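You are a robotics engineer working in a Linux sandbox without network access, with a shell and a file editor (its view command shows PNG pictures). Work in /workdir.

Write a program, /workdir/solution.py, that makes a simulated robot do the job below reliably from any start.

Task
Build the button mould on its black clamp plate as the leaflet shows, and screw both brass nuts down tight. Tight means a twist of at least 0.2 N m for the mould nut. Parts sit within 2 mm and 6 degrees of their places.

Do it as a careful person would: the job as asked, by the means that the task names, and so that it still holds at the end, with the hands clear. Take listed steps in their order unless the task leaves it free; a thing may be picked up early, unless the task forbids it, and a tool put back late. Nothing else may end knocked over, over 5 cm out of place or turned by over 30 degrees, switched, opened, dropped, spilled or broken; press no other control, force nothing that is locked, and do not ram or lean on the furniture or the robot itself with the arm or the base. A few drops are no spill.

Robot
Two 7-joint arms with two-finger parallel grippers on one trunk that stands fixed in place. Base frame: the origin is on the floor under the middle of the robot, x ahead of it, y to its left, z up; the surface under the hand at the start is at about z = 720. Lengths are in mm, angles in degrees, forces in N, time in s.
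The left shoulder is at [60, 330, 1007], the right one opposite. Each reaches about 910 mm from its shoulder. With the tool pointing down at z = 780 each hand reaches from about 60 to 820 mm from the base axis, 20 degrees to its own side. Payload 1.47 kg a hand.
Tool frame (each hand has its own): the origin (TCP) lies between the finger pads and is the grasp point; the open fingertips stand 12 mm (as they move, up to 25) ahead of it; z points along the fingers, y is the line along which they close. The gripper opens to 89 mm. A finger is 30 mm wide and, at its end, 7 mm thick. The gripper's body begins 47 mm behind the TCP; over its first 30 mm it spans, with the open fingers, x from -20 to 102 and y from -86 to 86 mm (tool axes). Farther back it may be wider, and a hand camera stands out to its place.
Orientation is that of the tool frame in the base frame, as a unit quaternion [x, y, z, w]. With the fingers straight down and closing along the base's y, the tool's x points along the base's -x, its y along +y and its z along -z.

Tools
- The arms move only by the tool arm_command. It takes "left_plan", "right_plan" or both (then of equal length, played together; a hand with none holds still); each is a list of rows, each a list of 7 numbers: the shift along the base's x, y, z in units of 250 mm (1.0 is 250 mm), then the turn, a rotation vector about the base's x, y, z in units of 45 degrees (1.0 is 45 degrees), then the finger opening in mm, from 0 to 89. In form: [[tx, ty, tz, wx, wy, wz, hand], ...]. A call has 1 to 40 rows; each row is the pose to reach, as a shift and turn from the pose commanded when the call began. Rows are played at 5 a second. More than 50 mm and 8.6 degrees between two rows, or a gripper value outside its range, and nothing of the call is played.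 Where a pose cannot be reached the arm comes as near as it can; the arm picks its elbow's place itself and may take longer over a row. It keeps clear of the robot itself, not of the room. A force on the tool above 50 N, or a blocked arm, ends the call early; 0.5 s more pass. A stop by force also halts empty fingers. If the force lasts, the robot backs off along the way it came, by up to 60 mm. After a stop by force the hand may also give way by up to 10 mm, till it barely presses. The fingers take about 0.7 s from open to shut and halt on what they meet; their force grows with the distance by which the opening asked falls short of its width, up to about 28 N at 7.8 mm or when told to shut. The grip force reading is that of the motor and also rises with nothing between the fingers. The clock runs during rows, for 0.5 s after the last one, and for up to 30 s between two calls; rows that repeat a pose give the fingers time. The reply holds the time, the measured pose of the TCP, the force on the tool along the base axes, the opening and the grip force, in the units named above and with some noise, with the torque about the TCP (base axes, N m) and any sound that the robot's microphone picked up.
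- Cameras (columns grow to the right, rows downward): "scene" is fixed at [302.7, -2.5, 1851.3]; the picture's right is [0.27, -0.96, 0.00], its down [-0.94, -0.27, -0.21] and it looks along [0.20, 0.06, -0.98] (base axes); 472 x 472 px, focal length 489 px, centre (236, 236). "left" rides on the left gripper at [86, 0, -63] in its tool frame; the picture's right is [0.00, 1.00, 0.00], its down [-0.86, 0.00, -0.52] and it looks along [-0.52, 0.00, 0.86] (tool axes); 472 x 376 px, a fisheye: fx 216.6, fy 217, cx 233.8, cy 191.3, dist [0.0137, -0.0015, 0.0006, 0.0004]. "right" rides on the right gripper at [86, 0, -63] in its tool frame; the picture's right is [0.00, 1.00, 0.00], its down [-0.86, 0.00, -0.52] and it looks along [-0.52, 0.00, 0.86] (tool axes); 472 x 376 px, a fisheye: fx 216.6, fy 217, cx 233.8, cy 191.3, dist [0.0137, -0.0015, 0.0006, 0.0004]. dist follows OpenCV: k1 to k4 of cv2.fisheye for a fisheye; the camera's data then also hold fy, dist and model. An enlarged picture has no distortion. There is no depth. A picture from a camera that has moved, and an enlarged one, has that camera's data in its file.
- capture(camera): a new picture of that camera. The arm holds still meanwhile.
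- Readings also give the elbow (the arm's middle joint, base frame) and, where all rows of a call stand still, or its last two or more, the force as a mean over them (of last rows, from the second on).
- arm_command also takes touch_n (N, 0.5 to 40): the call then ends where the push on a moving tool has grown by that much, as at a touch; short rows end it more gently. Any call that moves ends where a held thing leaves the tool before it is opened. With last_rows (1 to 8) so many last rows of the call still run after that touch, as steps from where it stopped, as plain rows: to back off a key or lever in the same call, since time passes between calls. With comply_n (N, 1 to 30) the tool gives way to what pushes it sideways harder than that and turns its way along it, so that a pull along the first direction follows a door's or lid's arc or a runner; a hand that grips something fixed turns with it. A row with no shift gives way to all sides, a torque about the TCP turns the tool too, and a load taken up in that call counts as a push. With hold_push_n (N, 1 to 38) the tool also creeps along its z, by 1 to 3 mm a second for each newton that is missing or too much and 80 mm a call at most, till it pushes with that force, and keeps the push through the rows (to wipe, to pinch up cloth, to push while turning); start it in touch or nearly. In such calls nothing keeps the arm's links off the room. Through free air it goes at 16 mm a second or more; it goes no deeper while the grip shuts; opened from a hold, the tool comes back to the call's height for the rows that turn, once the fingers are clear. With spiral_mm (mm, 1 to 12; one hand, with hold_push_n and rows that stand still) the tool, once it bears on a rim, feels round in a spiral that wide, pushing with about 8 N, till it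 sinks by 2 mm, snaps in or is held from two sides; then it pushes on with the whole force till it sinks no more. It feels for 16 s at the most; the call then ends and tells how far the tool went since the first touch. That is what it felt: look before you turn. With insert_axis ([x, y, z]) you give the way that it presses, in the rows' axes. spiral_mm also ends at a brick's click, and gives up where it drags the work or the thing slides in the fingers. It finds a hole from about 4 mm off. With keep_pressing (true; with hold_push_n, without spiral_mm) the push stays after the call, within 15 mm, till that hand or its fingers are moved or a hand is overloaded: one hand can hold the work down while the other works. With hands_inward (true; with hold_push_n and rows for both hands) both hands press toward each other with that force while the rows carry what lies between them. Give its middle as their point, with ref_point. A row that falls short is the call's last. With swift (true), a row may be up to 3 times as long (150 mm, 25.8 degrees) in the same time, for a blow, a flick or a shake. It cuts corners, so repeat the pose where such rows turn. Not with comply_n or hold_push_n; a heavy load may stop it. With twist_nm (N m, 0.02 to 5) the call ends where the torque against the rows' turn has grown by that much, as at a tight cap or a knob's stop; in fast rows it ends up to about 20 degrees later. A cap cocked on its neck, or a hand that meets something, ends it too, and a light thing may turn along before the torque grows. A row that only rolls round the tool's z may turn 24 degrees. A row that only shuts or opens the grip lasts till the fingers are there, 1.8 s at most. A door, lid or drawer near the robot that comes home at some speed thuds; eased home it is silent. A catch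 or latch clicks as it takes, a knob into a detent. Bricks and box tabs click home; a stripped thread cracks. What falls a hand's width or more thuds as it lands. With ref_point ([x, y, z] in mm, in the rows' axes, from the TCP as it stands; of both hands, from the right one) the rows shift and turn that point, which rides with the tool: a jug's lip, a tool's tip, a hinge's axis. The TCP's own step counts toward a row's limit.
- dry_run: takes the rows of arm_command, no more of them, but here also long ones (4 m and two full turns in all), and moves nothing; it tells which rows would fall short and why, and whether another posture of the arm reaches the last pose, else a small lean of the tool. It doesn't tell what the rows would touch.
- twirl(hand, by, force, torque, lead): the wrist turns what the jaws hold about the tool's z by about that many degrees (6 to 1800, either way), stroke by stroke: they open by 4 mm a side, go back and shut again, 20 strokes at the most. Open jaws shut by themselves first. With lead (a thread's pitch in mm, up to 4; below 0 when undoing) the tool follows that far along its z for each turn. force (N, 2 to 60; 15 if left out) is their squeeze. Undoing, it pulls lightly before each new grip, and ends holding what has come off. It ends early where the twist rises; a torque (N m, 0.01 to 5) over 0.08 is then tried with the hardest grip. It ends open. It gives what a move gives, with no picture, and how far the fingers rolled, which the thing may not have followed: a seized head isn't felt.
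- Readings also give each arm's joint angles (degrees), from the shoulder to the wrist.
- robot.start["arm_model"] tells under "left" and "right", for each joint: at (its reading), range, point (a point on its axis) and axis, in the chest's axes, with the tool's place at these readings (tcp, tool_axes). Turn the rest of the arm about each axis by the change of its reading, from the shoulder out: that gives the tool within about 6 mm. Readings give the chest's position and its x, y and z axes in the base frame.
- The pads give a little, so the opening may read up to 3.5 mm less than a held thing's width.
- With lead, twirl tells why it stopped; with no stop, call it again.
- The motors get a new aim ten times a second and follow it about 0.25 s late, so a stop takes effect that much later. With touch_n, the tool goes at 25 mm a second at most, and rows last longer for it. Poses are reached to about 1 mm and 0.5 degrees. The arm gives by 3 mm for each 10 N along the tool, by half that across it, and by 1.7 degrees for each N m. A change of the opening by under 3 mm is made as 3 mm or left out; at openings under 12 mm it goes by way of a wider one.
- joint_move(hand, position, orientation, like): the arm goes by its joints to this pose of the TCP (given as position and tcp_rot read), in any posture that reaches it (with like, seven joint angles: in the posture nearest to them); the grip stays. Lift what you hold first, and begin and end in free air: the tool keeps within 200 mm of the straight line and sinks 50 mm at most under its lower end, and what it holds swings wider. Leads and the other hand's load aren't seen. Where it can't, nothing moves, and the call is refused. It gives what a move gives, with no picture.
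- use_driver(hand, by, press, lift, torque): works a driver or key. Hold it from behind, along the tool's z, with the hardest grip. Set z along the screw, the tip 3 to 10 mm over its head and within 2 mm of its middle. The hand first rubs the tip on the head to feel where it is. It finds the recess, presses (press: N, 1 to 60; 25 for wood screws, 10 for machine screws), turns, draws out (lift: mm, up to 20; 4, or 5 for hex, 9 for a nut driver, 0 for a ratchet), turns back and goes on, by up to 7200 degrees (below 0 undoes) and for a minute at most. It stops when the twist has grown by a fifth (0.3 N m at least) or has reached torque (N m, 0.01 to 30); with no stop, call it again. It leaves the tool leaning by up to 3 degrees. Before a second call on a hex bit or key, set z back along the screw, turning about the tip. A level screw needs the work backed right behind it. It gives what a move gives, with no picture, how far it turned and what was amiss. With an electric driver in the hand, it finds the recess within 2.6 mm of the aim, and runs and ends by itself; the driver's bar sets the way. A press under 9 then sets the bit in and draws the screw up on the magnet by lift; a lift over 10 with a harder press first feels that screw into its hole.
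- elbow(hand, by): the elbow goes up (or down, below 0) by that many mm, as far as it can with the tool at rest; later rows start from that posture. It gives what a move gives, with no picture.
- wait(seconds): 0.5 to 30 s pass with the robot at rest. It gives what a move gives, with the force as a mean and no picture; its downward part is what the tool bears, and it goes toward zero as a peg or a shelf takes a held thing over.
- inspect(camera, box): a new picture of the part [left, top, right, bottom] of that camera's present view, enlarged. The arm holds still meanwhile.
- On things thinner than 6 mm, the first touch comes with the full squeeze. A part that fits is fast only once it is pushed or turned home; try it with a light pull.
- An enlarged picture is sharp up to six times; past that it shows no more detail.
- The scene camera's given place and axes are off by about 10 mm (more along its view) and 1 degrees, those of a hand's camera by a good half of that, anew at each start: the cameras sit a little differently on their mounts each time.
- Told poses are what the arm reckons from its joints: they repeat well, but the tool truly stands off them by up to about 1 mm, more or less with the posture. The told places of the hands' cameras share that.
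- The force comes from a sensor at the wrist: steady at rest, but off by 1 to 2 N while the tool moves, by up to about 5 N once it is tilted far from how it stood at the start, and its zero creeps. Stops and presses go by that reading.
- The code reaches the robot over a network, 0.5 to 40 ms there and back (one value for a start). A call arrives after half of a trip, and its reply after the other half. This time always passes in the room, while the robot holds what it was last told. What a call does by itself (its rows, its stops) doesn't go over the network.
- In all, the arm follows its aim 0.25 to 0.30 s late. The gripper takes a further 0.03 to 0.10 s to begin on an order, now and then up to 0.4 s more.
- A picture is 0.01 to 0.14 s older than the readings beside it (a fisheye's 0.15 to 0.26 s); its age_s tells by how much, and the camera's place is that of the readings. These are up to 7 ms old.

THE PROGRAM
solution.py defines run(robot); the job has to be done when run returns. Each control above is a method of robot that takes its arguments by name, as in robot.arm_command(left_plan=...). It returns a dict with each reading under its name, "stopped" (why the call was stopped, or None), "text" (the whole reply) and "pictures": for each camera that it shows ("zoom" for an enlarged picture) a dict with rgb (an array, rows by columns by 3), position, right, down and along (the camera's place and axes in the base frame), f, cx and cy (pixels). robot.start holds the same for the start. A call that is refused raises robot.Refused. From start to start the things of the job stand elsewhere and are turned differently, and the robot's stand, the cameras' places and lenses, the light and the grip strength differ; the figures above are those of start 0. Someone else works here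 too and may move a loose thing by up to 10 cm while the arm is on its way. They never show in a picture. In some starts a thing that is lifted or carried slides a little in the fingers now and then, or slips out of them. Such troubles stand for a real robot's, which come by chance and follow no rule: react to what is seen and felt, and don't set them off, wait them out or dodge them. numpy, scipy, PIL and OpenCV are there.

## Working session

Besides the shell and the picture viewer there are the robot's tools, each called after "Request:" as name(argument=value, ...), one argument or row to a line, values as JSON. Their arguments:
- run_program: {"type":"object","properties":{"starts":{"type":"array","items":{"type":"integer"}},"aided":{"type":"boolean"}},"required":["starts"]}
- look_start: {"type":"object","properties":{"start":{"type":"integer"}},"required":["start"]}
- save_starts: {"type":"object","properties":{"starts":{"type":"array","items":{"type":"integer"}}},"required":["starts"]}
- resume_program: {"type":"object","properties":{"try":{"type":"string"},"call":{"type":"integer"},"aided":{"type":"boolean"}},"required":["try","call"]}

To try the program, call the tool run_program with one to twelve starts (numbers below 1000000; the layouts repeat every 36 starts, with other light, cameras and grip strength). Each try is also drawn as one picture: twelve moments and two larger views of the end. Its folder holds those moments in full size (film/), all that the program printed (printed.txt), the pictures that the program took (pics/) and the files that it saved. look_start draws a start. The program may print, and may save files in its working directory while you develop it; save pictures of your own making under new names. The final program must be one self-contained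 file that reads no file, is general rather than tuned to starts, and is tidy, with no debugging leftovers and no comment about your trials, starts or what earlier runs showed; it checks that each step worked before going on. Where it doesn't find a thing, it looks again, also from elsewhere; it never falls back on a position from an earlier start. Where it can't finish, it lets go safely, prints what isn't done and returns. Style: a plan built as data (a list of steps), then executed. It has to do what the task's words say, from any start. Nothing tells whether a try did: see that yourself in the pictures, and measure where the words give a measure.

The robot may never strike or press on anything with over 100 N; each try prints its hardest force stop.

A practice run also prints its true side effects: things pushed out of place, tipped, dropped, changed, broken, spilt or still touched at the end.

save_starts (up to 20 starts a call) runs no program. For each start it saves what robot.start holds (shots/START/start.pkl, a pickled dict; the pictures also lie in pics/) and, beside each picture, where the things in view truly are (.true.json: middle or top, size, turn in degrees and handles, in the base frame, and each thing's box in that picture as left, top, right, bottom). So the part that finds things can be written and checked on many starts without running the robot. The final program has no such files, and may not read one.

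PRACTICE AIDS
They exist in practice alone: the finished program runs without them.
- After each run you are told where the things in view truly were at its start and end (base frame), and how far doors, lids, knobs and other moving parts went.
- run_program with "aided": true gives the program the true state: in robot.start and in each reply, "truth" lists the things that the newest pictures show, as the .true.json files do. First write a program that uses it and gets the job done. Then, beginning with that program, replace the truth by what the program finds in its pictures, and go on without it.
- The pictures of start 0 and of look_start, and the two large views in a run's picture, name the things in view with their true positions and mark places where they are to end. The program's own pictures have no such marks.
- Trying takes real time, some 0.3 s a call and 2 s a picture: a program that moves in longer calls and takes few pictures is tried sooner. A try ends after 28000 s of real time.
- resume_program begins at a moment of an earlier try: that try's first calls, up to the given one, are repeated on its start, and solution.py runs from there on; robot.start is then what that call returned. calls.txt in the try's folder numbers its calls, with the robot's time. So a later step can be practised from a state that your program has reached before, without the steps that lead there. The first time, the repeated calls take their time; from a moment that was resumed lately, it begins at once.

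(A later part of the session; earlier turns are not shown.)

```bash
cd /workdir && cp solution.py /tmp/final_v3.py && sed -n 1,470p solution.py
```

```text
"""Builds the button mould on its clamp plate and screws both nuts down.

Every thing has a wire model that is fitted to the hand cameras' pictures. The plan (PLAN) is a
list of steps; for each one the program picks a hand and a grip that are in reach and clear of
the neighbours, fetches the part, measures it in the fingers, and feels it home.
Lengths are in mm, angles in degrees, forces in N.
"""
import itertools
from collections import Counter
from dataclasses import dataclass, field

import cv2
import numpy as np
from scipy.optimize import least_squares
from scipy.spatial.transform import Rotation

TABLE = 720.0
SIDES = ('left', 'right')


class Trouble(Exception):
    """A step went wrong in a way that a new attempt may mend."""


# ---------------------------------------------------------------------------------- geometry

inv = np.linalg.inv
norm = np.linalg.norm


def pose(place=(0, 0, 0), axes=None):
    frame = np.eye(4)
    frame[:3, 3] = place
    if axes is not None:
        frame[:3, :3] = axes
    return frame


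def twist(step):
    """The pose for a shift (first three) and a rotation vector (last three)."""
    return pose(step[:3], Rotation.from_rotvec(step[3:], degrees=True).as_matrix())


def untwist(frame):
    return np.r_[frame[:3, 3], Rotation.from_matrix(frame[:3, :3]).as_rotvec(degrees=True)]


def blend(start, end, part):
    return start @ twist(part * untwist(inv(start) @ end))


def upright(x, y, z=TABLE, yaw=0.0):
    return twist([x, y, z, 0, 0, yaw])


def raised(frame, by):
    return pose((0, 0, by)) @ frame


def carry(frame, points):
    return np.asarray(points, float) @ frame[:3, :3].T + frame[:3, 3]


def heading(vector):
    return np.degrees(np.arctan2(vector[1], vector[0]))


def wrap(angle, period=360.0):
    return (angle + period / 2) % period - period / 2


def gap(a, b):
    """Distance of two poses, seen from above."""
    return norm(a[:2, 3] - b[:2, 3])


def tool_axes(yaw, lean=0.0):
    """Fingers down, the camera on the side that yaw names; lean tips the fingers that way."""
    return Rotation.from_euler('ZY', [yaw, -lean], degrees=True).as_matrix() @ np.diag([1., -1, -1])


def lean_of(tool):
    return np.degrees(np.arcsin(tool[2, 0]))


# ------------------------------------------------------------------------------------ shapes

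@dataclass
class Solid:
    """A box, or a drum round its z, given by its middle and its half sizes."""
    frame: np.ndarray
    half: np.ndarray
    drum: bool = False

    def moved(self, frame):
        return Solid(frame @ self.frame, self.half, self.drum)

    def hides(self, eye, points, margin):
        back = inv(self.frame)
        start, half = carry(back, points), self.half + margin
        way = carry(back, eye) - start
        way[np.abs(way) < 1e-9] = 1e-9
        ends = np.sort([(-half - start) / way, (half - start) / way], axis=0)
        if self.drum:
            length = (way[:, :2] ** 2).sum(1)
            middle = -(start * way)[:, :2].sum(1) / length
            chord = middle ** 2 - ((start[:, :2] ** 2).sum(1) - half[0] ** 2) / length
            ends[:, :, 0] = ends[:, :, 1] = middle + np.sqrt(np.maximum(chord, 0)) * [[-1], [1]]
        return np.maximum(ends[0].max(1), 0) < np.minimum(ends[1].min(1), 1)

    def distance(self, points):
        local = np.abs(carry(inv(self.frame), points))
        if self.drum:
            local[:, 0], local[:, 1] = norm(local[:, :2], axis=1), 0
        out = local - self.half
        return norm(np.maximum(out, 0), axis=1) + np.minimum(out.max(1), 0)

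    def skin(self):
        step = max(3.0, self.half.max() / 25)
        grid = np.stack(np.meshgrid(*(np.linspace(-1, 1, int(2 * h / step) + 2) for h in self.half)), -1)
        grid = grid[np.abs(grid).max(-1) > 0.999]
        if self.drum:
            flat = grid[:, :2]
            flat *= np.abs(flat).max(1, keepdims=True) / np.maximum(norm(flat, axis=1, keepdims=True), 1e-9)
        return carry(self.frame, grid * self.half)

    def sides(self, eye):
        """The two lines that bound a drum as this eye sees it."""
        seen, (radius, _, high) = carry(inv(self.frame), eye), self.half
        if norm(seen[:2]) < 1.5 * radius:
            return np.zeros((0, 2, 3))
        angles = np.arctan2(seen[1], seen[0]) + np.array([1, -1]) * np.arccos(radius / norm(seen[:2]))
        return np.vstack([stroke(*carry(self.frame, [(x, y, -high), (x, y, high)]))
                          for x, y in radius * np.c_[np.cos(angles), np.sin(angles)]])


def stroke(start, end):
    """Points along a straight edge, each with the edge's direction."""
    way = np.subtract(end, start)
    count = int(np.clip(norm(way) / 1.5, 2, 60))
    points = start + (np.arange(count)[:, None] + 0.5) / count * way
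    return np.stack([points, np.tile(way / norm(way), (count, 1))], 1)


def between(low, high):
    return Solid(pose(np.add(low, high) / 2), np.abs(np.subtract(high, low)) / 2)


@dataclass
class Shape:
    """Edges to look for and solids that are in the way. The origin is under the middle."""
    edges: np.ndarray = field(default_factory=lambda: np.zeros((0, 2, 3)))
    solids: tuple = ()

    def __add__(self, other):
        return Shape(np.vstack([self.edges, other.edges]), self.solids + other.solids)

    def moved(self, frame):
        edges = self.edges @ frame[:3, :3].T
        edges[:, 0] += frame[:3, 3]
        return Shape(edges, tuple(solid.moved(frame) for solid in self.solids))

    def at(self, *places):
        return sum((self.moved(pose((*place, 0)[:3])) for place in places), Shape())

    def paired(self, x, y=0):
        return self.at((x, y), (-x, -y))

    def hides(self, eye, points, margin):
        hidden = np.zeros(len(points), bool)
        for solid in self.solids:
            hidden |= solid.hides(eye, points, margin)
        return hidden

    def distance(self, points):
        return np.min([np.full(len(points), np.inf)] + [solid.distance(points) for solid in self.solids], axis=0)

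    def skin(self):
        return np.vstack([solid.skin() for solid in self.solids])

    def visible(self, eye):
        edges = np.vstack([self.edges, *(solid.sides(eye) for solid in self.solids if solid.drum)])
        return edges[~self.hides(eye, edges[:, 0], -0.25)]


def circle(radius, z):
    angles = np.linspace(0, 2 * np.pi, max(20, int(4 * radius)), endpoint=False)
    out = np.c_[np.cos(angles), np.sin(angles), 0 * angles]
    return Shape(np.stack([radius * out + (0, 0, z), np.cross((0, 0, 1), out)], 1))


def polygon(corners):
    corners = np.array(corners, float)
    return Shape(np.vstack([stroke(a, b) for a, b in zip(corners, np.roll(corners, 1, 0))]))


def rectangle(length, width, z):
    return polygon([(a * length / 2, b * width / 2, z) for a, b in ((1, 1), (1, -1), (-1, -1), (-1, 1))])


def block(length, width, height, bevel=0.0):
    solid = between((-length / 2, -width / 2, 0), (length / 2, width / 2, height))
    return rectangle(length - 2 * bevel, width - 2 * bevel, height) + Shape(solids=(solid,))


def plate(length, width, height):
    corner = Shape(stroke(np.zeros(3), (0, 0, height)))
    return (block(length, width, height) + rectangle(length, width, 0)
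            + corner.paired(length / 2, width / 2) + corner.paired(length / 2, -width / 2))


def bore(radius, height):
    return circle(radius, 0) + circle(radius, height)


def drum(radius, low, high, chamfer=0.0):
    solid = Solid(pose((0, 0, (low + high) / 2)), np.array([radius, radius, (high - low) / 2]), True)
    return Shape(solids=(solid,)) + circle(radius - chamfer, high)


def fingertip(opening):
    """How far the fingertips stand ahead of the TCP."""
    return np.sqrt(55 ** 2 - (opening / 2 - 9.035) ** 2) - 30.04


def hand(opening, closing_to=None):
    """The gripper with its camera, in the tool frame."""
    boxes = [((-20, -50, -62), (20, 50, -47)), ((-30, -54, -100), (30, 54, -62)),
             ((-38, -50, -220), (38, 50, -100)), ((-52, -18, -122), (-30, 18, -80)),
             ((30, -10, -130), (60, 10, -90)), ((55, -10, -105), (80, 10, -68))]
    tip = fingertip(closing_to or opening)
    for side in (1, -1):
        for wide, inner, outer, back, front in ((15, 0, 7, -38, 0), (10, 7, 14, -20, -4), (12, 7, 20, -38, -20),
                                                (16, 0, 27, -58, -38), (8, 22, 44, -85, -48)):
            boxes.append(((-wide, side * (opening / 2 + inner), tip + back),
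                          (wide, side * (opening / 2 + outer), tip + front)))
    boxes.append(((74, -13, -95), (112, 13, -55)))
    return Shape(solids=tuple(between(low, high) for low, high in boxes))


# ------------------------------------------------------------------------------------ things

@dataclass(eq=False)
class Kind:
    name: str
    shape: Shape
    face: Shape             # a line on a face that looks up
    colour: tuple           # of that face, against the table
    symmetry: float = 0     # the turn that leaves it as it was; 0 for a round thing
    width: float = 0        # between the fingers, along its y
    tips: float = 0         # height of the fingertips over its foot
    marks: Shape = field(default_factory=Shape)     # edges that tell a plate's top from its underside

    def __post_init__(self):
        self.part, self.rest, self.shape = self, np.eye(4), self.shape + self.marks
        self.skin = self.shape.skin()
        self.height, self.level = self.skin[:, 2].max(), self.face.edges[0, 0, 2]
        self.size = norm(self.shape.edges[:, 0, :2], axis=1).max()
        self.yaw_step = max(3.0, 100 / self.size)

    def yaws(self):
        return np.arange(0, max(self.symmetry, 1), self.yaw_step)

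    def alike(self, place):
        """The poses that look the same as this one."""
        return [place @ upright(0, 0, 0, yaw) for yaw in np.arange(0, 360, self.symmetry or 15)]


class Fallen(Kind):
    """A part whose top has tipped toward +x by `tip`, or aside by `roll`; its outline is seen at
    the height `level`. Taken with the fingertips `ahead` of its middle and turned back by `lift`,
    it `becomes` upright, or a kind that is on the way there."""

    def __init__(self, part, tip, symmetry, level, width, ahead, lift, tips=1, roll=0, becomes=None):
        rest = twist([0, 0, 0, roll, tip, 0]) @ pose((0, 0, -part.height / 2))
        rest = raised(rest, -carry(rest, part.shape.skin())[:, 2].min())
        if part.symmetry:
            shape, face = part.shape, part.face.at((0, 0, -part.height / 2))
        else:
            rims = [circle(solid.half[0] - inward, solid.frame[2, 3] + end * (solid.half[2] - back))
                    for solid in part.shape.solids for end in (1, -1) for inward, back in ((0, .9), (.9, 0))]
            bores = part.shape.distance(part.shape.edges[:, 0] * (1.4, 1.4, 1)) < 0.1
            shape = sum(rims, Shape(part.shape.edges[bores], part.shape.solids))
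            face = Shape(stroke(np.array([0, 0, 2]), (0, 0, part.height - 2))) if symmetry else part.face
        super().__init__(f'fallen {part.name}', shape.moved(rest), face.moved(rest), part.colour, symmetry, width, tips)
        self.part, self.rest, self.level, self.ahead = part, rest, level, ahead
        self.tilt, self.becomes = twist([0, 0, 0, 0, -lift, 0]), becomes or part
        self.outcome = max((frame @ inv(self.becomes.rest) for frame in part.alike(rest)),
                           key=lambda frame: (self.tilt @ frame)[2, 2])


def toppled(part):
    """A plate on its end, on its long side and upside down. It is righted by way of the first."""
    length, width, height = 2 * part.shape.solids[0].half
    on_end = Fallen(part, -90, 360, length, width, -7, -90, length - 28)
    return (on_end, Fallen(part, 0, 360, width, height, 0, 90, width - 19, roll=90, becomes=on_end),
            Fallen(part, 180, 180, height, width, -7, 90, part.tips, becomes=on_end))


GREY, BRASS, WOOD = (-.18, -.19), (-.04, .31), (-.09, -.03)
BOLT = polygon([(5.55 * np.sin(a), 5.55 * np.cos(a), 17.7) for a in np.arange(6) * np.pi / 3])
BOLT.solids = drum(4.8, 14, 17.7).solids
CLAMP = Kind('clamp plate', block(200, 96, 14, .5) + BOLT.paired(90, 37) + BOLT.paired(90, -37)
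             + drum(4, 14, 104, 1).paired(63) + drum(3, 14, 60, 1.1).paired(38)
             + drum(3, 14, 23, 1.1).paired(63, 17) + drum(3, 14, 23, 1.1).paired(63, -17),
             rectangle(186, 84, 14), (-.15, -.16), 180)
RACK = Kind('pin rack', block(190, 40, 16) + circle(5.8, 16).paired(72) + circle(5.8, 16).paired(24),
            rectangle(180, 30, 16), WOOD, 180)
STAND = Kind('wooden block', block(40, 40, 25) + circle(4.5, 25), rectangle(30, 30, 25), WOOD, 90)
SLOPE = twist([0, 0, 1, 60, 0, 0])
LEAFLET = Kind('leaflet', block(420, 320, 2).moved(SLOPE @ pose((0, 160, -2))),
               Shape(stroke(np.array([-210, 2, 1]), (210, 2, 1))), (-.15, -.12), 360)

EJECTOR = Kind('ejector plate', plate(96, 50, 10) + bore(3.45, 10).paired(38),
               rectangle(88, 42, 10), (.62, -.07), 180, 50, 2.5, circle(6.7, 10).paired(17))
RETAINER = Kind('retainer plate', plate(96, 50, 10) + bore(3.3, 10).paired(38) + bore(3.3, 10).paired(17),
                rectangle(88, 42, 10), (-.63, .17), 180, 50, 2.5)
RISER = Kind('riser block', plate(26, 54, 36) + circle(4.45, 36) + circle(3.5, 36).paired(0, 17),
             rectangle(18, 46, 36), (-.55, -.56), 180, 54, 24)
CORE = Kind('core plate', plate(152, 54, 18) + bore(4.5, 18).paired(63) + bore(3.5, 18).paired(38),
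            rectangle(144, 46, 18), GREY, 180, 54, 5, circle(12.5, 18).paired(17) + circle(5.4, 18).paired(49, 16))
CAVITY = Kind('cavity plate', plate(152, 54, 22) + bore(4.4, 22).paired(63) + bore(4.1, 22),
              rectangle(144, 46, 22), BRASS, 180, 54, 6, circle(5.3, 22).paired(49, 16))
PIN = Kind('ejector pin', drum(6, 0, 4) + drum(3, 4, 59.5, 1), circle(4.5, 4), GREY, 0, 6, 42)
RACKED_PIN = Kind('ejector pin', PIN.shape + circle(5.8, 12.8), PIN.face, GREY)
SPRING = Kind('return spring', drum(7, 0, 16) + circle(7, 0) + circle(3.6, 16), circle(5.3, 16), (-.04, .62), 0, 14, 5)
INSERT = Kind('core insert', drum(12, 0, 8) + circle(12, 0) + drum(9, 8, 20, 1) + circle(3.9, 20) + circle(3.9, 0),
              circle(6, 20), (.28, .26), 0, 18, 10.5)
PILLAR = Kind('guide pillar', drum(5, 0, 36, 1), circle(2, 36), GREY, 0, 10, 22)
SPRUE = Kind('sprue bush', drum(3.9, 0, 22) + drum(11, 22, 34, .8) + circle(11, 22) + circle(4.8, 34),
             circle(7.5, 34), GREY, 0, 22, 24.5)
RING = Kind('locating ring', drum(24, 0, 10, .7) + circle(24, 0) + circle(12.1, 10), circle(18, 10), GREY, 0, 48, 2.5)
NUT = Kind('mould nut', drum(12.7, 0, 13.5, .7) + circle(4.9, 13.5), circle(8.5, 13.5), (0, .62), 0, 26, 3)
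LYING_PIN, LYING_RISER = Fallen(PIN, 93.2, 360, 4.5, 6, -8, 93), Fallen(RISER, 90, 180, 26, 54, 0, 75)
FALLEN = [LYING_PIN, Fallen(SPRING, 90, 180, 7, 14, -2, 75),
          LYING_RISER, Fallen(PILLAR, 90, 180, 5, 10, -1, 90),
          Fallen(INSERT, 105, 360, 11, 24, -2, 80), Fallen(INSERT, 180, 0, 20, 24, -4, 75),
          Fallen(SPRUE, 90, 360, 11, 22, 1, 90), Fallen(SPRUE, 72, 360, 10, 22, 1, 72),
          Fallen(SPRUE, 180, 0, 12, 22, -8, 75), Fallen(NUT, 90, 180, 12.7, 26, 2, 65),
          *toppled(EJECTOR), *toppled(RETAINER)[:2], *toppled(CORE), *toppled(CAVITY),
          Fallen(RISER, 0, 180, 54, 36, -6, 90, 30, roll=90, becomes=LYING_RISER)]
UPSIDE_DOWN = {kind.part: kind for kind in FALLEN if kind.part.symmetry and kind.rest[2, 2] < -0.9}


def kinds_of(part):
    return [part] + [kind for kind in FALLEN if kind.part is part]


@dataclass(eq=False)
class Thing:
    kind: Kind
    pose: np.ndarray

    @property
    def shape(self):
        return self.kind.shape.moved(self.pose)

    @property
    def top(self):
        return carry(self.pose, (0, 0, self.kind.height))

    @property
    def summit(self):
        return carry(self.pose, self.kind.skin)[:, 2].max()

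    @property
    def astray(self):
        """Whether it has fallen over, leans or lies on something else."""
        return self.kind is not self.kind.part or self.pose[2, 2] < 0.98 or self.pose[2, 3] > TABLE + 6

    @property
    def middle(self):
        solids = self.shape.solids
        return np.average([solid.frame[:3, 3] for solid in solids], 0, [solid.half.prod() for solid in solids])

    @property
    def give(self):
        """How deep it may seem to lie in something else; the holes of a plate take in a stud."""
        return 5.6 if self.kind.part.symmetry else 2.6

    def overlaps(self, shape, by=1.5):
        return shape.distance([self.middle])[0] < 0 or shape.distance(self.shape.skin()).min() < -by

    def dropped_onto(self, shape):
        """The thing, tipped till it rests on the table and on the low parts of a shape."""
        points, middle = self.shape.skin(), self.middle
        floor = np.full(len(points), TABLE)
        for solid in shape.solids:
            top = solid.frame[2, 3] + solid.half[2]
            if top < self.pose[2, 3] + 25:
                over = solid.distance(points * (1, 1, 0) + (0, 0, solid.frame[2, 3])) < -1
                floor[over] = np.maximum(floor[over], top)
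        slopes = np.mgrid[-20:21, -20:21].reshape(2, -1).T / 40
        rises = (floor - points[:, 2] - slopes @ (points - middle)[:, :2].T).max(1)
        best = (rises + 2 * norm(slopes, axis=1)).argmin()
        tip = np.degrees(slopes[best, ::-1] * (1, -1))
        return Thing(self.kind, raised(twist([*middle, *tip, 0]), rises[best]) @ pose(-middle) @ self.pose)


def together(things):
    return sum((thing.shape for thing in things), Shape())


@dataclass(eq=False)
class Step:
    kind: Kind
    seat: tuple     # where its foot belongs, in the clamp plate's frame
    entry: float    # the height at which its foot first meets the mould


PLAN = [
    Step(EJECTOR, (0, 0, 14), 60),
    Step(PIN, (17, 0, 20), 24),
    Step(PIN, (-17, 0, 20), 24),
    Step(RETAINER, (0, 0, 24), 79.5),
    Step(SPRING, (38, 0, 34), 60),
    Step(SPRING, (-38, 0, 34), 60),
    Step(RISER, (63, 0, 14), 104),
    Step(RISER, (-63, 0, 14), 104),
    Step(CORE, (0, 0, 50), 104),
    Step(INSERT, (17, 0, 60), 79.5),
    Step(INSERT, (-17, 0, 60), 79.5),
    Step(PILLAR, (49, 16, 54), 68),
    Step(PILLAR, (-49, -16, 54), 68),
    Step(CAVITY, (0, 0, 68), 104),
    Step(SPRUE, (0, 0, 68), 90),
    Step(RING, (0, 0, 90), 102),
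    Step(NUT, (63, 0, 90), 104),
    Step(NUT, (-63, 0, 90), 104),
]
PARTS = list(dict.fromkeys(step.kind for step in PLAN))


# -------------------------------------------------------------------------------------- arms

CAMERA = pose((86, 0, -63.4), np.array([[0, 1, 0], [-.8559, 0, -.5171], [-.5171, 0, .8559]]).T)
UPPER_AND_FOREARM, WRIST_OFFSET, WRIST_TO_TCP, WRIST_RADIUS = 648.8, 76.0, 247.0, 75.0
TRAVEL_Z = 875.0     # the empty fingers clear the studs
CARRY_Z = 842.0      # and so does the foot of a carried part
HAND_SKIN = hand(89).skin()[::7]


class Arm:
    """One arm with its gripper and camera. Poses are those of the tool, as the arm tells them."""

    def __init__(self, robot, side):
        self.robot, self.side = robot, side
        self.sign = 1 if side == 'left' else -1
        start = robot.start
        self.shoulder = np.add(start['chest position'], start['arm_model'][side]['point'][0])
        self.lens = start['pictures'][side]
        self.home = pose(self.shoulder * [1, 1, 0] + [400, self.sign * 130, 980], tool_axes(self.sign * 18))
        self.mount, self.table_chroma, self.balked = np.eye(4), None, False
        self.take(start)
        self.aim = self.tool
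        self.asked = self.opening

    def take(self, reply):
        def read(name):
            return np.array(reply[f'{self.side}_{name}'], float)
        self.tool = pose(read('position'), Rotation.from_quat(read('tcp_rot')).as_matrix())
        self.opening, self.joints, self.moment = float(read('opening')), read('joint angles'), read('moment')
        return reply

    def bearing(self, tool):
        return heading(tool[:3, 3] - WRIST_TO_TCP * tool[:3, 2] - self.shoulder)

    def roll(self, tool):
        """How far the last joint stands from the middle of its range."""
        return wrap(heading(tool[:3, 0]) - self.bearing(tool))
```

```bash
cd /workdir && sed -n 471,940p solution.py
```

```text
    def wrist(self, tool):
        roll = np.radians(self.roll(tool))
        return carry(tool, (-WRIST_OFFSET * np.cos(roll), -WRIST_OFFSET * np.sin(roll), -WRIST_TO_TCP))

    def spare_reach(self, tool):
        out = tool[:3, 3] - WRIST_TO_TCP * tool[:3, 2] - self.shoulder
        along = out @ tool[:3, 2]
        return UPPER_AND_FOREARM - np.hypot(norm(out - along * tool[:3, 2]) - WRIST_OFFSET, along)

    def play(self, poses, opening=None, **options):
        """One call through these poses; returns why it ended early, or None."""
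        if opening is not None:
            self.asked = float(np.clip(opening, 0, 89))
        rows = []
        for target in poses:
            turn = Rotation.from_matrix(target[:3, :3] @ self.aim[:3, :3].T).as_rotvec(degrees=True)
            rows.append([*((target[:3, 3] - self.aim[:3, 3]) / 250), *(turn / 45), self.asked])
        reply = self.take(self.robot.arm_command(**{f'{self.side}_plan': rows}, **options))
        if reply['stopped']:
            way = [blend(start, end, part) for start, end in zip((self.aim, *poses), poses)
                   for part in np.linspace(0, 1, 5 + int(2 * norm(end - start)))]
            self.aim = min(way, key=lambda point: norm((point - self.tool)[:3] * (60, 60, 60, 1)))
        else:
            self.aim = poses[-1]
        return reply['stopped']

    def line(self, start, end, step, turn=8.0):
        """Poses from start to end; the yaw goes the way that the last joint can."""
        def numbers(tool):
            yaw, roll = heading(tool[:3, 0]), self.roll(tool)
            if abs(roll) > 165 and abs(wrap(roll - self.joints[6])) < 25:
                roll = self.joints[6]
            yaw += 360 * round((self.bearing(tool) + roll - yaw) / 360)
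            plain = tool_axes(yaw, lean_of(tool))
            return np.r_[tool[:3, 3], yaw, lean_of(tool), untwist(pose(axes=plain.T @ tool[:3, :3]))[3:]]
        a, b = numbers(start), numbers(end)
        count = int(max(1, np.ceil(norm((b - a)[:3]) / step), np.ceil(norm((b - a)[3:]) / turn)))
        return [pose(v[:3], tool_axes(*v[3:5])) @ twist([0, 0, 0, *v[5:]])
                for v in np.linspace(a, b, count + 1)[1:]]

    def go(self, *waypoints, step=45.0, opening=None, rest=1, **options):
        """Straight lines through the waypoints; returns why it ended early, or None."""
        poses = []
        for start, end in zip((self.aim, *waypoints), waypoints):
            poses += self.line(start, end, step)
        poses += [poses[-1]] * rest
        while poses:
            turns = [norm(untwist(inv(self.aim) @ target)[3:]) for target in poses[:40]]
            count = next((i for i, turn in enumerate(turns) if turn > 165), len(turns))
            stopped = self.play(poses[:count], opening, **options)
            if stopped:
                return stopped
            poses = poses[count:]
        return None

    def move(self, *waypoints, **options):
        """Like go, but it has to arrive."""
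        for way in (waypoints, waypoints[-1:]):
            stopped = self.go(*way, **options)
            miss = untwist(inv(way[-1]) @ self.tool)
            if stopped:
                break
            if norm(miss[:3]) < 2.5 and norm(miss[3:]) < 2:
                self.aim = blend(self.aim, self.tool, 0.25)
                return
            self.aim = self.tool
        self.balked = not stopped
        raise Trouble(f'the {self.side} hand did not get there ({stopped or "out of reach"})')

    def press(self, force, rows=2, **options):
        """Pushes straight down with a steady force; returns why it ended early, or None."""
        plan = {f'{self.side}_plan': [[0, 0, 0, 0, 0, 0, self.asked]] * rows}
        reply = self.take(self.robot.arm_command(**plan, hold_push_n=force, insert_axis=[0, 0, -1], **options))
        self.aim = raised(self.aim, self.tool[2, 3] - self.aim[2, 3])
        return reply['stopped']

    def fingers(self, opening):
        self.play([self.aim] * 2, opening)

    def rest(self):
        self.take(self.robot.wait(seconds=0.5))
        return self

    def twisted(self, elbow=90):
        """Whether the arm has balked, its elbow has swung out by more than that, or its wrist has turned over."""
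        return self.balked or abs(self.joints[2]) > elbow or abs(self.joints[4]) > 90

    def straighten(self):
        """Goes home by the joints, into the posture with the elbow up."""
        self.go(raised(self.aim, max(0, self.home[2, 3] - self.aim[2, 3])))
        if self.tool[2, 3] < TRAVEL_Z - 5:
            raise Trouble(f'the {self.side} arm is stuck')
        self.take(self.robot.joint_move(
            hand=self.side, position=list(self.home[:3, 3]),
            orientation=list(Rotation.from_matrix(self.home[:3, :3]).as_quat()), like=[-18, 0, 0, 120, 0, 60, 0]))
        self.aim, self.balked = self.tool, False

    def camera(self):
        return self.tool @ CAMERA @ self.mount

    def look(self, points):
        """An enlarged picture that holds these points, as far as the lens shows them."""
        seen = carry(inv(self.camera()), points)
        flat = np.clip(seen[:, :2] / np.maximum(seen[:, 2:], 1), (-1.5, -1.15), (1.5, 1.0))
        low, high = flat.min(0), flat.max(0)
        half = np.maximum((high - low) / 2, 0.17)
        corners = (low + high) / 2 + half * np.array([[-1, -1], [1, -1], [-1, 1], [1, 1]])
        radius = np.maximum(norm(corners, axis=1, keepdims=True), 1e-6)
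        lens = self.lens
        u, v = (corners * np.arctan(radius) / radius * lens['f'] + (lens['cx'], lens['cy'])).T
        rows, columns = lens['rgb'].shape[:2]
        box = np.clip([max(u[0], u[2]), max(v[0], v[1]), min(u[1], u[3]), min(v[2], v[3])],
                      0, [columns, rows] * 2)
        reply = self.robot.inspect(camera=self.side, box=[float(edge) for edge in box])
        return View(reply['pictures']['zoom'], self)


def overhead(point, height, yaw, lean):
    """The tool pose that puts the camera that high over a point."""
    axes = tool_axes(yaw, lean)
    return pose(np.add(point, (0, 0, height)) - axes @ CAMERA[:3, 3], axes)


def square(point, half):
    return np.add(point, [(a * half, b * half, 0) for a in (-1, 1) for b in (-1, 1)])


def grown(points, by):
    return np.vstack([points + way * by for way in (*np.eye(3), *-np.eye(3))])


# ------------------------------------------------------------------------------------ vision

OPPONENTS = np.array([[.577, .577, .577], [1.06, -1.06, 0], [.5, .5, -1]], np.float32)
CLEAR_EDGE = 0.06


class View:
    """An enlarged picture from a hand's camera."""

    def __init__(self, picture, arm):
        left, _, right = np.linalg.svd(np.array([picture[k] for k in ('right', 'down', 'along')]).T)
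        self.tool = pose(arm.tool[:3, 3], left @ right @ CAMERA[:3, :3].T)
        self.told, self.arm = self.tool @ CAMERA, arm
        self.fingers = Shape(solids=hand(arm.opening).moved(self.tool).solids[6:-1])
        self.focal, self.centre = picture['f'], np.array([picture['cx'], picture['cy']]) - 0.5
        self.rgb = picture['rgb']
        self.size, self.known_edges = np.array(self.rgb.shape[1::-1]), np.zeros((*self.rgb.shape[:2], 2), np.float32)

    @property
    def camera(self):
        return self.told @ self.arm.mount

    def smooth(self):
        return cv2.GaussianBlur(self.rgb.astype(np.float32), (0, 0), 0.8)

    def pixels(self, points):
        """Where points, given in the camera's frame, fall."""
        return self.centre + self.focal * points[..., :2] / np.maximum(points[..., 2:], 1)

    def shows(self, points, border=3):
        pixels = self.pixels(carry(inv(self.camera), points))
        return ((pixels > border) & (pixels < self.size - 1 - border)).all(-1)

    def clear(self, points, hiding):
        """Which of these points are in the picture with nothing before them."""
        clear = self.shows(points)
        clear[clear] = ~(self.fingers + hiding).hides(self.camera[:3, 3], points[clear], 0.7)
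        return clear

    def discount(self, shape):
        """From now on, the edges of what is known to be there count for nothing else."""
        edges = Shape(shape.edges[self.shows(shape.edges[:, 0])], shape.solids).visible(self.camera[:3, 3])
        ends = carry(inv(self.camera), edges[:, :1] + edges[:, 1:] * [[-1.2], [1.2]])
        for (start, end), depth in zip(self.pixels(ends), ends[:, 0, 2]):
            way = (end - start) / max(norm(end - start), 1e-9)
            cv2.line(self.known_edges, *np.rint([start, end]).astype(int).tolist(), (way[1], -way[0]),
                     int(np.clip(2 * self.focal / depth, 1, 30)))

    def exposes(self, thing, hiding):
        """Whether most of what the fingers leave to be seen of a thing is not hidden otherwise."""
        points = thing.shape.visible(self.camera[:3, 3])[:, 0]
        return self.clear(points, hiding).sum() > max(15, 0.5 * self.clear(points, Shape()).sum())


def sample(image, pixels):
    pixels = pixels.astype(np.float32)
    return cv2.remap(image, pixels[..., 0], pixels[..., 1], cv2.INTER_LINEAR, borderMode=cv2.BORDER_REPLICATE)


def nearest_edges(image, pixels, normals, radius):
    """For each pixel, how far along its normal the best edge lies, and that edge's contrast."""
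    step = max(1.0, radius / 8)
    count = int(np.ceil(radius / step))
    offsets = np.arange(-count - 2, count + 3) * step
    line = pixels[:, None] + offsets[:, None] * normals[:, None]
    along = normals[:, None, ::-1] * (1, -1)
    profile = np.mean([sample(image, line + aside * along) for aside in (-2, 0, 2)], axis=0)
    slope = norm((profile[:, 2:] - profile[:, :-2]) @ OPPONENTS.T, axis=2)
    before, here, after = slope[:, :-2], slope[:, 1:-1], slope[:, 2:]
    peaks = np.where((here >= before) & (here > after), here / (profile[:, 2:-2].mean(2) + 30), 0)
    best = (np.arange(len(pixels)), (np.sqrt(peaks) * np.exp(-(offsets[2:-2] / radius) ** 2)).argmax(1))
    bend = np.minimum(before[best] - 2 * here[best] + after[best], -1e-9)
    nudge = np.clip((before[best] - after[best]) / bend / 2, -0.5, 0.5)
    return offsets[2:-2][best[1]] + nudge * step, peaks[best]


class Match:
    """The edges of a shape that one view shows, and where the picture has them."""

    def __init__(self, view, image, shape, seen, radius, hiding):
        edges = shape.visible(inv(seen)[:3, 3])
        edges = edges[view.clear(carry(view.camera @ seen, edges[:, 0]), hiding)]
        self.view, self.points, self.ways = view, edges[:, 0], edges[:, 1]
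        local = carry(seen, self.points)
        pixels = view.pixels(local)
        along = view.pixels(carry(seen, self.points + 0.1 * edges[:, 1])) - pixels
        self.normals = along[:, ::-1] * (1, -1) / np.maximum(norm(along, axis=1, keepdims=True), 1e-9)
        self.found, self.contrast, self.scale = pixels, np.zeros(0), 1.0
        if len(edges):
            self.scale = view.focal / np.median(local[:, 2])
            offsets, self.contrast = nearest_edges(image, pixels, self.normals, max(2.0, radius * self.scale))
            self.found = pixels + offsets[:, None] * self.normals
            self.contrast *= np.abs((sample(view.known_edges, self.found[None])[0] * self.normals).sum(1)) < 0.93

    def misses(self, seen):
        """In mm, across each edge."""
        return ((self.view.pixels(carry(seen, self.points)) - self.found) * self.normals).sum(1) / self.scale


def adjust(views, shape, seen_by, spread, radius, hiding=Shape()):
    """Finds the numbers x for which the shape, posed by seen_by(x) in each view's camera frame,
    lies on the pictures' edges; spread tells how far each may be from 0. Gives x and the share
    of the edges that were met."""
    spread = np.array(spread, float)
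    free = np.flatnonzero(spread)
    images = [view.smooth() for view in views]
    x = np.zeros(len(spread))
    for reach in np.geomspace(radius, 0.9, 3 + int(radius)):
        matches = [Match(view, image, shape, seen, reach, hiding)
                   for view, image, seen in zip(views, images, seen_by(x))]
        contrast = np.concatenate([match.contrast for match in matches])
        if len(contrast) < 12:
            return x, 0.0

        def misses(numbers):
            return np.concatenate([match.misses(seen) for match, seen in zip(matches, seen_by(numbers))])
        miss = misses(x)
        slopes = np.array([misses(x + 0.01 * np.eye(len(x))[i]) - miss for i in free]).T / 0.01
        change = np.zeros(len(free))
        for _ in range(4):
            weight = np.minimum(contrast / 0.2, 1) ** 2 / (1 + ((miss + slopes @ change) / (reach / 4)) ** 2)
            weighed = slopes.T * weight / (0.7 * reach) ** 2
            change = -np.linalg.solve(weighed @ slopes + np.diag(spread[free] ** -2),
                                      weighed @ miss + x[free] / spread[free] ** 2)
        x[free] += change
    return x, float(np.mean((np.abs(misses(x)) < 0.6) & (contrast > CLEAR_EDGE)))


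def fit(views, shape, guess, spread, radius, hiding=Shape()):
    """The shape's pose near the guess, and the share of its edges that were met."""
    x, share = adjust(views, shape, lambda x: [inv(view.camera) @ guess @ twist(x) for view in views],
                      spread, radius, hiding)
    return guess @ twist(x), share


def as_seen(view, thing, hiding):
    """A thing's edges toward this view, moved to just where the picture has them, in its own frame."""
    seen = inv(view.camera) @ thing.pose
    match = Match(view, view.smooth(), thing.kind.shape, seen, 0.9, hiding)
    points = carry(seen, match.points)
    points[:, :2] = (match.found - view.centre) / view.focal * points[:, 2:]
    shown = np.stack([carry(inv(seen), points), match.ways], 1)[match.contrast > CLEAR_EDGE]
    rest = thing.kind.shape.visible(inv(seen)[:3, 3])
    return Shape(np.vstack([shown, rest[~view.clear(carry(thing.pose, rest[:, 0]), hiding)]]))


def chroma(rgb):
    """Red over green and green over blue; shadow leaves them as they are."""
    return -np.diff(np.log(rgb + 6.0), axis=-1)


def likeness(rgb, colour, table):
    """From 0 to 1: how well pixels show a colour, which is told against the table's. Glare half counts."""
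    colour, seen = np.array(colour, np.float32), chroma(rgb) - table.astype(np.float32)
    like = np.exp(-((seen - colour) ** 2).sum(-1) / max(0.55 * norm(colour), 0.12) ** 2)
    brightest = rgb[..., np.cumsum([0, *(colour + table)]).argmin()]
    return np.maximum(like, np.clip((brightest - 235) / 20, 0, 0.6))


def features(view, pixels, colour):
    """For a grid of pixels: the edge there, as a vector at twice its angle, and the likeness to a colour."""
    flat = sample(view.smooth(), pixels)
    by_x, by_y = np.gradient(flat @ OPPONENTS.T, axis=(0, 1))
    edge = ((by_x + 1j * by_y) ** 2).sum(2) / (flat.mean(2) + 30) ** 2
    edge *= (1 - 0.6 * norm(sample(view.known_edges, pixels), axis=2)) / (np.abs(edge) + CLEAR_EDGE ** 2)
    return np.dstack([edge.real, edge.imag, likeness(flat, colour, view.arm.table_chroma), np.ones(edge.shape)])


def ground_map(views, grid, colour):
    """The features of a level grid of points, as means over the views."""
    total = np.zeros((*grid.shape[:2], 4), np.float32)
    for view in views:
        shown = 8 * np.argwhere(view.shows(grid[::8, ::8]))
        if len(shown):
            patch = tuple(slice(max(0, low - 8), high + 8) for low, high in zip(shown.min(0), shown.max(0)))
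            pixels = view.pixels(carry(inv(view.camera), grid[patch]))
            total[patch] += features(view, pixels, colour) * view.shows(grid[patch])[..., None]
    return total[..., :3] / np.maximum(total[..., 3:], 1)


def sightings(views, kind, low, high, yaws=None, floor=TABLE):
    """The likeliest poses of a kind of thing between two corners, with their scores."""
    yaws = kind.yaws() if yaws is None else yaws
    face, edges = kind.face.edges, kind.shape.visible(np.array([0, 0, 5000.]))
    edges = edges[np.abs(edges[:, 0, 2] - kind.level) < 4]
    size = norm(np.vstack([edges, face])[:, 0, :2], axis=1).max()
    cell = 1 + int(size > 31) + int(size > 90)
    half = int(size / cell) + 2
    cells = (np.subtract(high, low) // cell).astype(int) + 2 * half
    x, y = np.mgrid[:cells[0] * cell, :cells[1] * cell] + np.reshape(low, (2, 1, 1)) - half * cell - (cell - 1) / 2
    ground = ground_map(views, np.dstack([x, y, np.full(x.shape, floor + kind.level)]), kind.colour)
    layers = cv2.split(cv2.resize(ground, tuple(cells[::-1]), interpolation=cv2.INTER_AREA))

    def mean_over(layer, points, weights):
        pattern = np.zeros((2 * half + 1,) * 2, np.float32)
        np.add.at(pattern, tuple(np.rint(points[:, :2] / cell + half).astype(int).T), weights / len(points))
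        return cv2.filter2D(layer, -1, pattern)[half:-half, half:-half]
    best, turned = np.zeros((2, *(cells - 2 * half)), np.float32)
    for yaw in yaws:
        turn = upright(0, 0, 0, yaw)
        points, ways = carry(turn, edges[:, 0]), carry(turn, edges[:, 1])
        wanted = -(ways[:, 0] + 1j * ways[:, 1]) ** 2
        score = ((mean_over(layers[0], points, wanted.real) + mean_over(layers[1], points, wanted.imag))
                 * mean_over(layers[2], carry(turn, face[:, 0]), 1.0))
        turned[score > best], best = yaw, np.maximum(score, best)
    peaks = np.argwhere((best >= cv2.dilate(best, np.ones((9, 9)))) & (best > 0.03))
    return [(float(best[peak]), Thing(kind, upright(*(low + cell * np.array(peak)), floor, turned[peak])))
            for peak in sorted(map(tuple, peaks), key=best.__getitem__, reverse=True)[:80]]


def aspects(part):
    """Many directions to see a part from, and for each some points: on its edges, on its skin, and just beside it."""
    def some(points, count):
        return points[np.linspace(0, len(points) - 1, count).astype(int)]
    kind = kinds_of(part)[-1]
    shape = kind.shape.moved(pose((0, 0, -part.height / 2)) @ inv(kind.rest))
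    skin, halo, eyes = shape.skin(), grown(shape.skin()[::3], 5), Rotation.random(200, 0).apply((0, 0, 250))
    return (eyes, np.array([some(shape.visible(eye), 36) for eye in eyes]),
            np.array([some(skin[~shape.hides(eye, skin, -0.3)], 17) for eye in eyes]),
            np.array([some(halo[~shape.hides(eye, 2 * halo - eye, 2)], 23) for eye in eyes]))


def tumbled(views, part, point):
    """A likely frame at the middle of a part that lies near a point, tipped in any way. It is
    bred from random ones: the best are kept and nudged, by less and less."""
    def rating(turns, middles, blur):
        axes, score = turns.as_matrix(), 0
        for view, layers in zip(views, maps):
            aspect = (((view.camera[:3, 3] - middles)[:, None] @ axes)[:, 0] @ eyes.T).argmax(1)
            turn, places = axes.transpose(0, 2, 1) @ view.camera[:3, :3], carry(inv(view.camera), middles)[:, None]
            on_edge, ahead, on_skin, beside = (view.pixels(places + points[aspect] @ turn)
                                               for points in (edges[:, :, 0], edges.sum(2), skins, halos))
            way = (ahead - on_edge) @ (1j, 1)
            edge = sample(cv2.GaussianBlur(layers[..., :2], (0, 0), blur), on_edge) @ (1, -1j)
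            met = -(edge * (way / (np.abs(way) + 1e-9)) ** 2).real.mean(1)
            inside, outside = (sample(layers[..., 2].copy(), pixels).mean(1) for pixels in (on_skin, beside))
            score += np.log((np.maximum(met, 0) + 0.03) * (inside + 0.02) ** 2 * (1.1 - outside) ** 2)
        lowest = middles[:, 2] + (axes[:, 2] @ skins[::10].reshape(-1, 3).T).min(1)
        return score - np.maximum(TABLE - lowest, 0) / 2
    eyes, edges, skins, halos = aspects(part)
    radii = np.hypot(skins[..., [1, 2, 0]], skins[..., [2, 0, 1]]).max((0, 1))
    maps = [np.pad(features(view, np.dstack(np.meshgrid(*map(np.arange, view.size - 2))) + 1, part.colour),
                   ((1, 1), (1, 1), (0, 0))).astype(np.float32) for view in views]
    chance, reach = np.random.default_rng(), 30 + part.size / 3
    turns = Rotation.random(30000, chance)
    middles = chance.uniform((*point - reach, TABLE), (*point + reach, TABLE + 110), (30000, 3))
    for step in np.geomspace(6, 0.7, 16):
        best = np.repeat(np.argsort(-rating(turns, middles, 1.5 * step + 1))[:int(12 * step ** 2)], 12)
        nudges = chance.normal(0, 2 * step, (len(best), 6)) * chance.random((len(best), 1)) ** 2
        nudges[::12] = 0
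        turns, middles = turns[best] * Rotation.from_rotvec(nudges[:, 3:] / radii), middles[best] + nudges[:, :3]
    return pose(middles[0], turns[0].as_matrix())


def resting(part, middle):
    """What a part with its middle in that frame is, either way round: the kind that is least tipped."""
    things = []
    for flip in (0, 180):
        frames = [middle @ twist([0, 0, 0, flip, 0, 0]) @ upright(0, 0, -part.height / 2, yaw)
                  for yaw in np.arange(0, 360, part.symmetry or 2)]
        things.append(max((Thing(kind, frame @ inv(kind.rest)) for kind in kinds_of(part) for frame in frames),
                          key=lambda thing: thing.pose[2, 2]))
    return [thing for thing in things if thing.pose[2, 2] > 0.5]


def settle(views, thing, radius=3.0, hiding=Shape(), unseen=0.0):
    """Slides a thing on its support to where the views show it; gives the share of edges met."""
    points = thing.shape.edges[::3, 0]
    spread = [radius, radius, 0, 0, 0, thing.kind.yaw_step * bool(thing.kind.symmetry)]
    steps, shares, weights = [], [], []
    for view in views:
        shown = view.clear(points, hiding).mean()
        if shown > 0.2:
            found, share = fit([view], thing.kind.shape, thing.pose, spread, radius, hiding)
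            steps.append(untwist(inv(thing.pose) @ found))
            shares.append(share)
            weights.append(share ** 4 * shown ** 2 + 1e-9)
    if not steps:
        return unseen
    thing.pose = thing.pose @ twist(np.average(steps, 0, weights))
    return float(np.mean(shares))


def pin_down(view, thing, radius, hiding):
    """Settles a thing from several starts, so that no neighbouring edge is taken for its own."""
    for reach in (radius, 1.0):
        shifts = (np.zeros(3), *square(np.zeros(3), 0.7 * reach))
        tries = [Thing(thing.kind, pose(shift) @ thing.pose) for shift in shifts]
        shares = [settle([view], other, reach, hiding) for other in tries]
        best = np.argmax(shares + np.array([0.02, 0, 0, 0, 0]))
        thing.pose = tries[best].pose
    return shares[best]


def side_up(views, thing, hiding):
    """A thing's kind, with a flat plate's marks telling whether it lies upside down."""
    part = thing.kind.part
    if part not in UPSIDE_DOWN or thing.kind not in (part, UPSIDE_DOWN[part]):
        return thing.kind
    _, share = fit(views, part.marks, thing.pose, [.2, .2, 0, 0, 0, 0], 1, hiding)
    return part if share > 0.3 else UPSIDE_DOWN[part]


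def polish(views, thing, spread, hiding):
    """Fits a thing to several views at once, anew from round its best pose while that meets more edges."""
    def tried(step):
        place, share = fit(views, thing.kind.shape, thing.pose @ twist(step), spread, 2, hiding)
        moved = Thing(thing.kind, place)
        sunk = moved.shape.skin()[:, 2].min() < TABLE - 2 or (apart and moved.overlaps(hiding, thing.give))
        return (thing.pose, 0.0) if sunk else (place, share)
    steps, apart = np.diag(spread)[np.flatnonzero(spread)], not thing.overlaps(hiding, thing.give)
    thing.pose, best = tried(np.zeros(6))
    for _ in range(3):
        place, share = max(map(tried, (*steps, *-steps)), key=lambda result: result[1])
        if share < best + 0.03:
            break
        thing.pose, best = place, share
    return best


# ------------------------------------------------------------------------------------- bench

WHOLE_TABLE = np.array([[240, -580], [950, 580]])
BEHIND_LEAFLET = between((-235, -3, -10), (235, 400, 300))


def stations(shift):
    """The points over which the cameras look at the table."""
    return [np.array([x - shift, side * (y - shift)]) for side in (1, -1)
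            for x, y in ((400, 410), (400, 140), (750, 140), (750, 410))]


def within(thing, low, high):
    return (low < thing.pose[:2, 3]).all() and (thing.pose[:2, 3] < high).all()


class Bench:
    """What stands where on the table, and the ways to find that out."""
```

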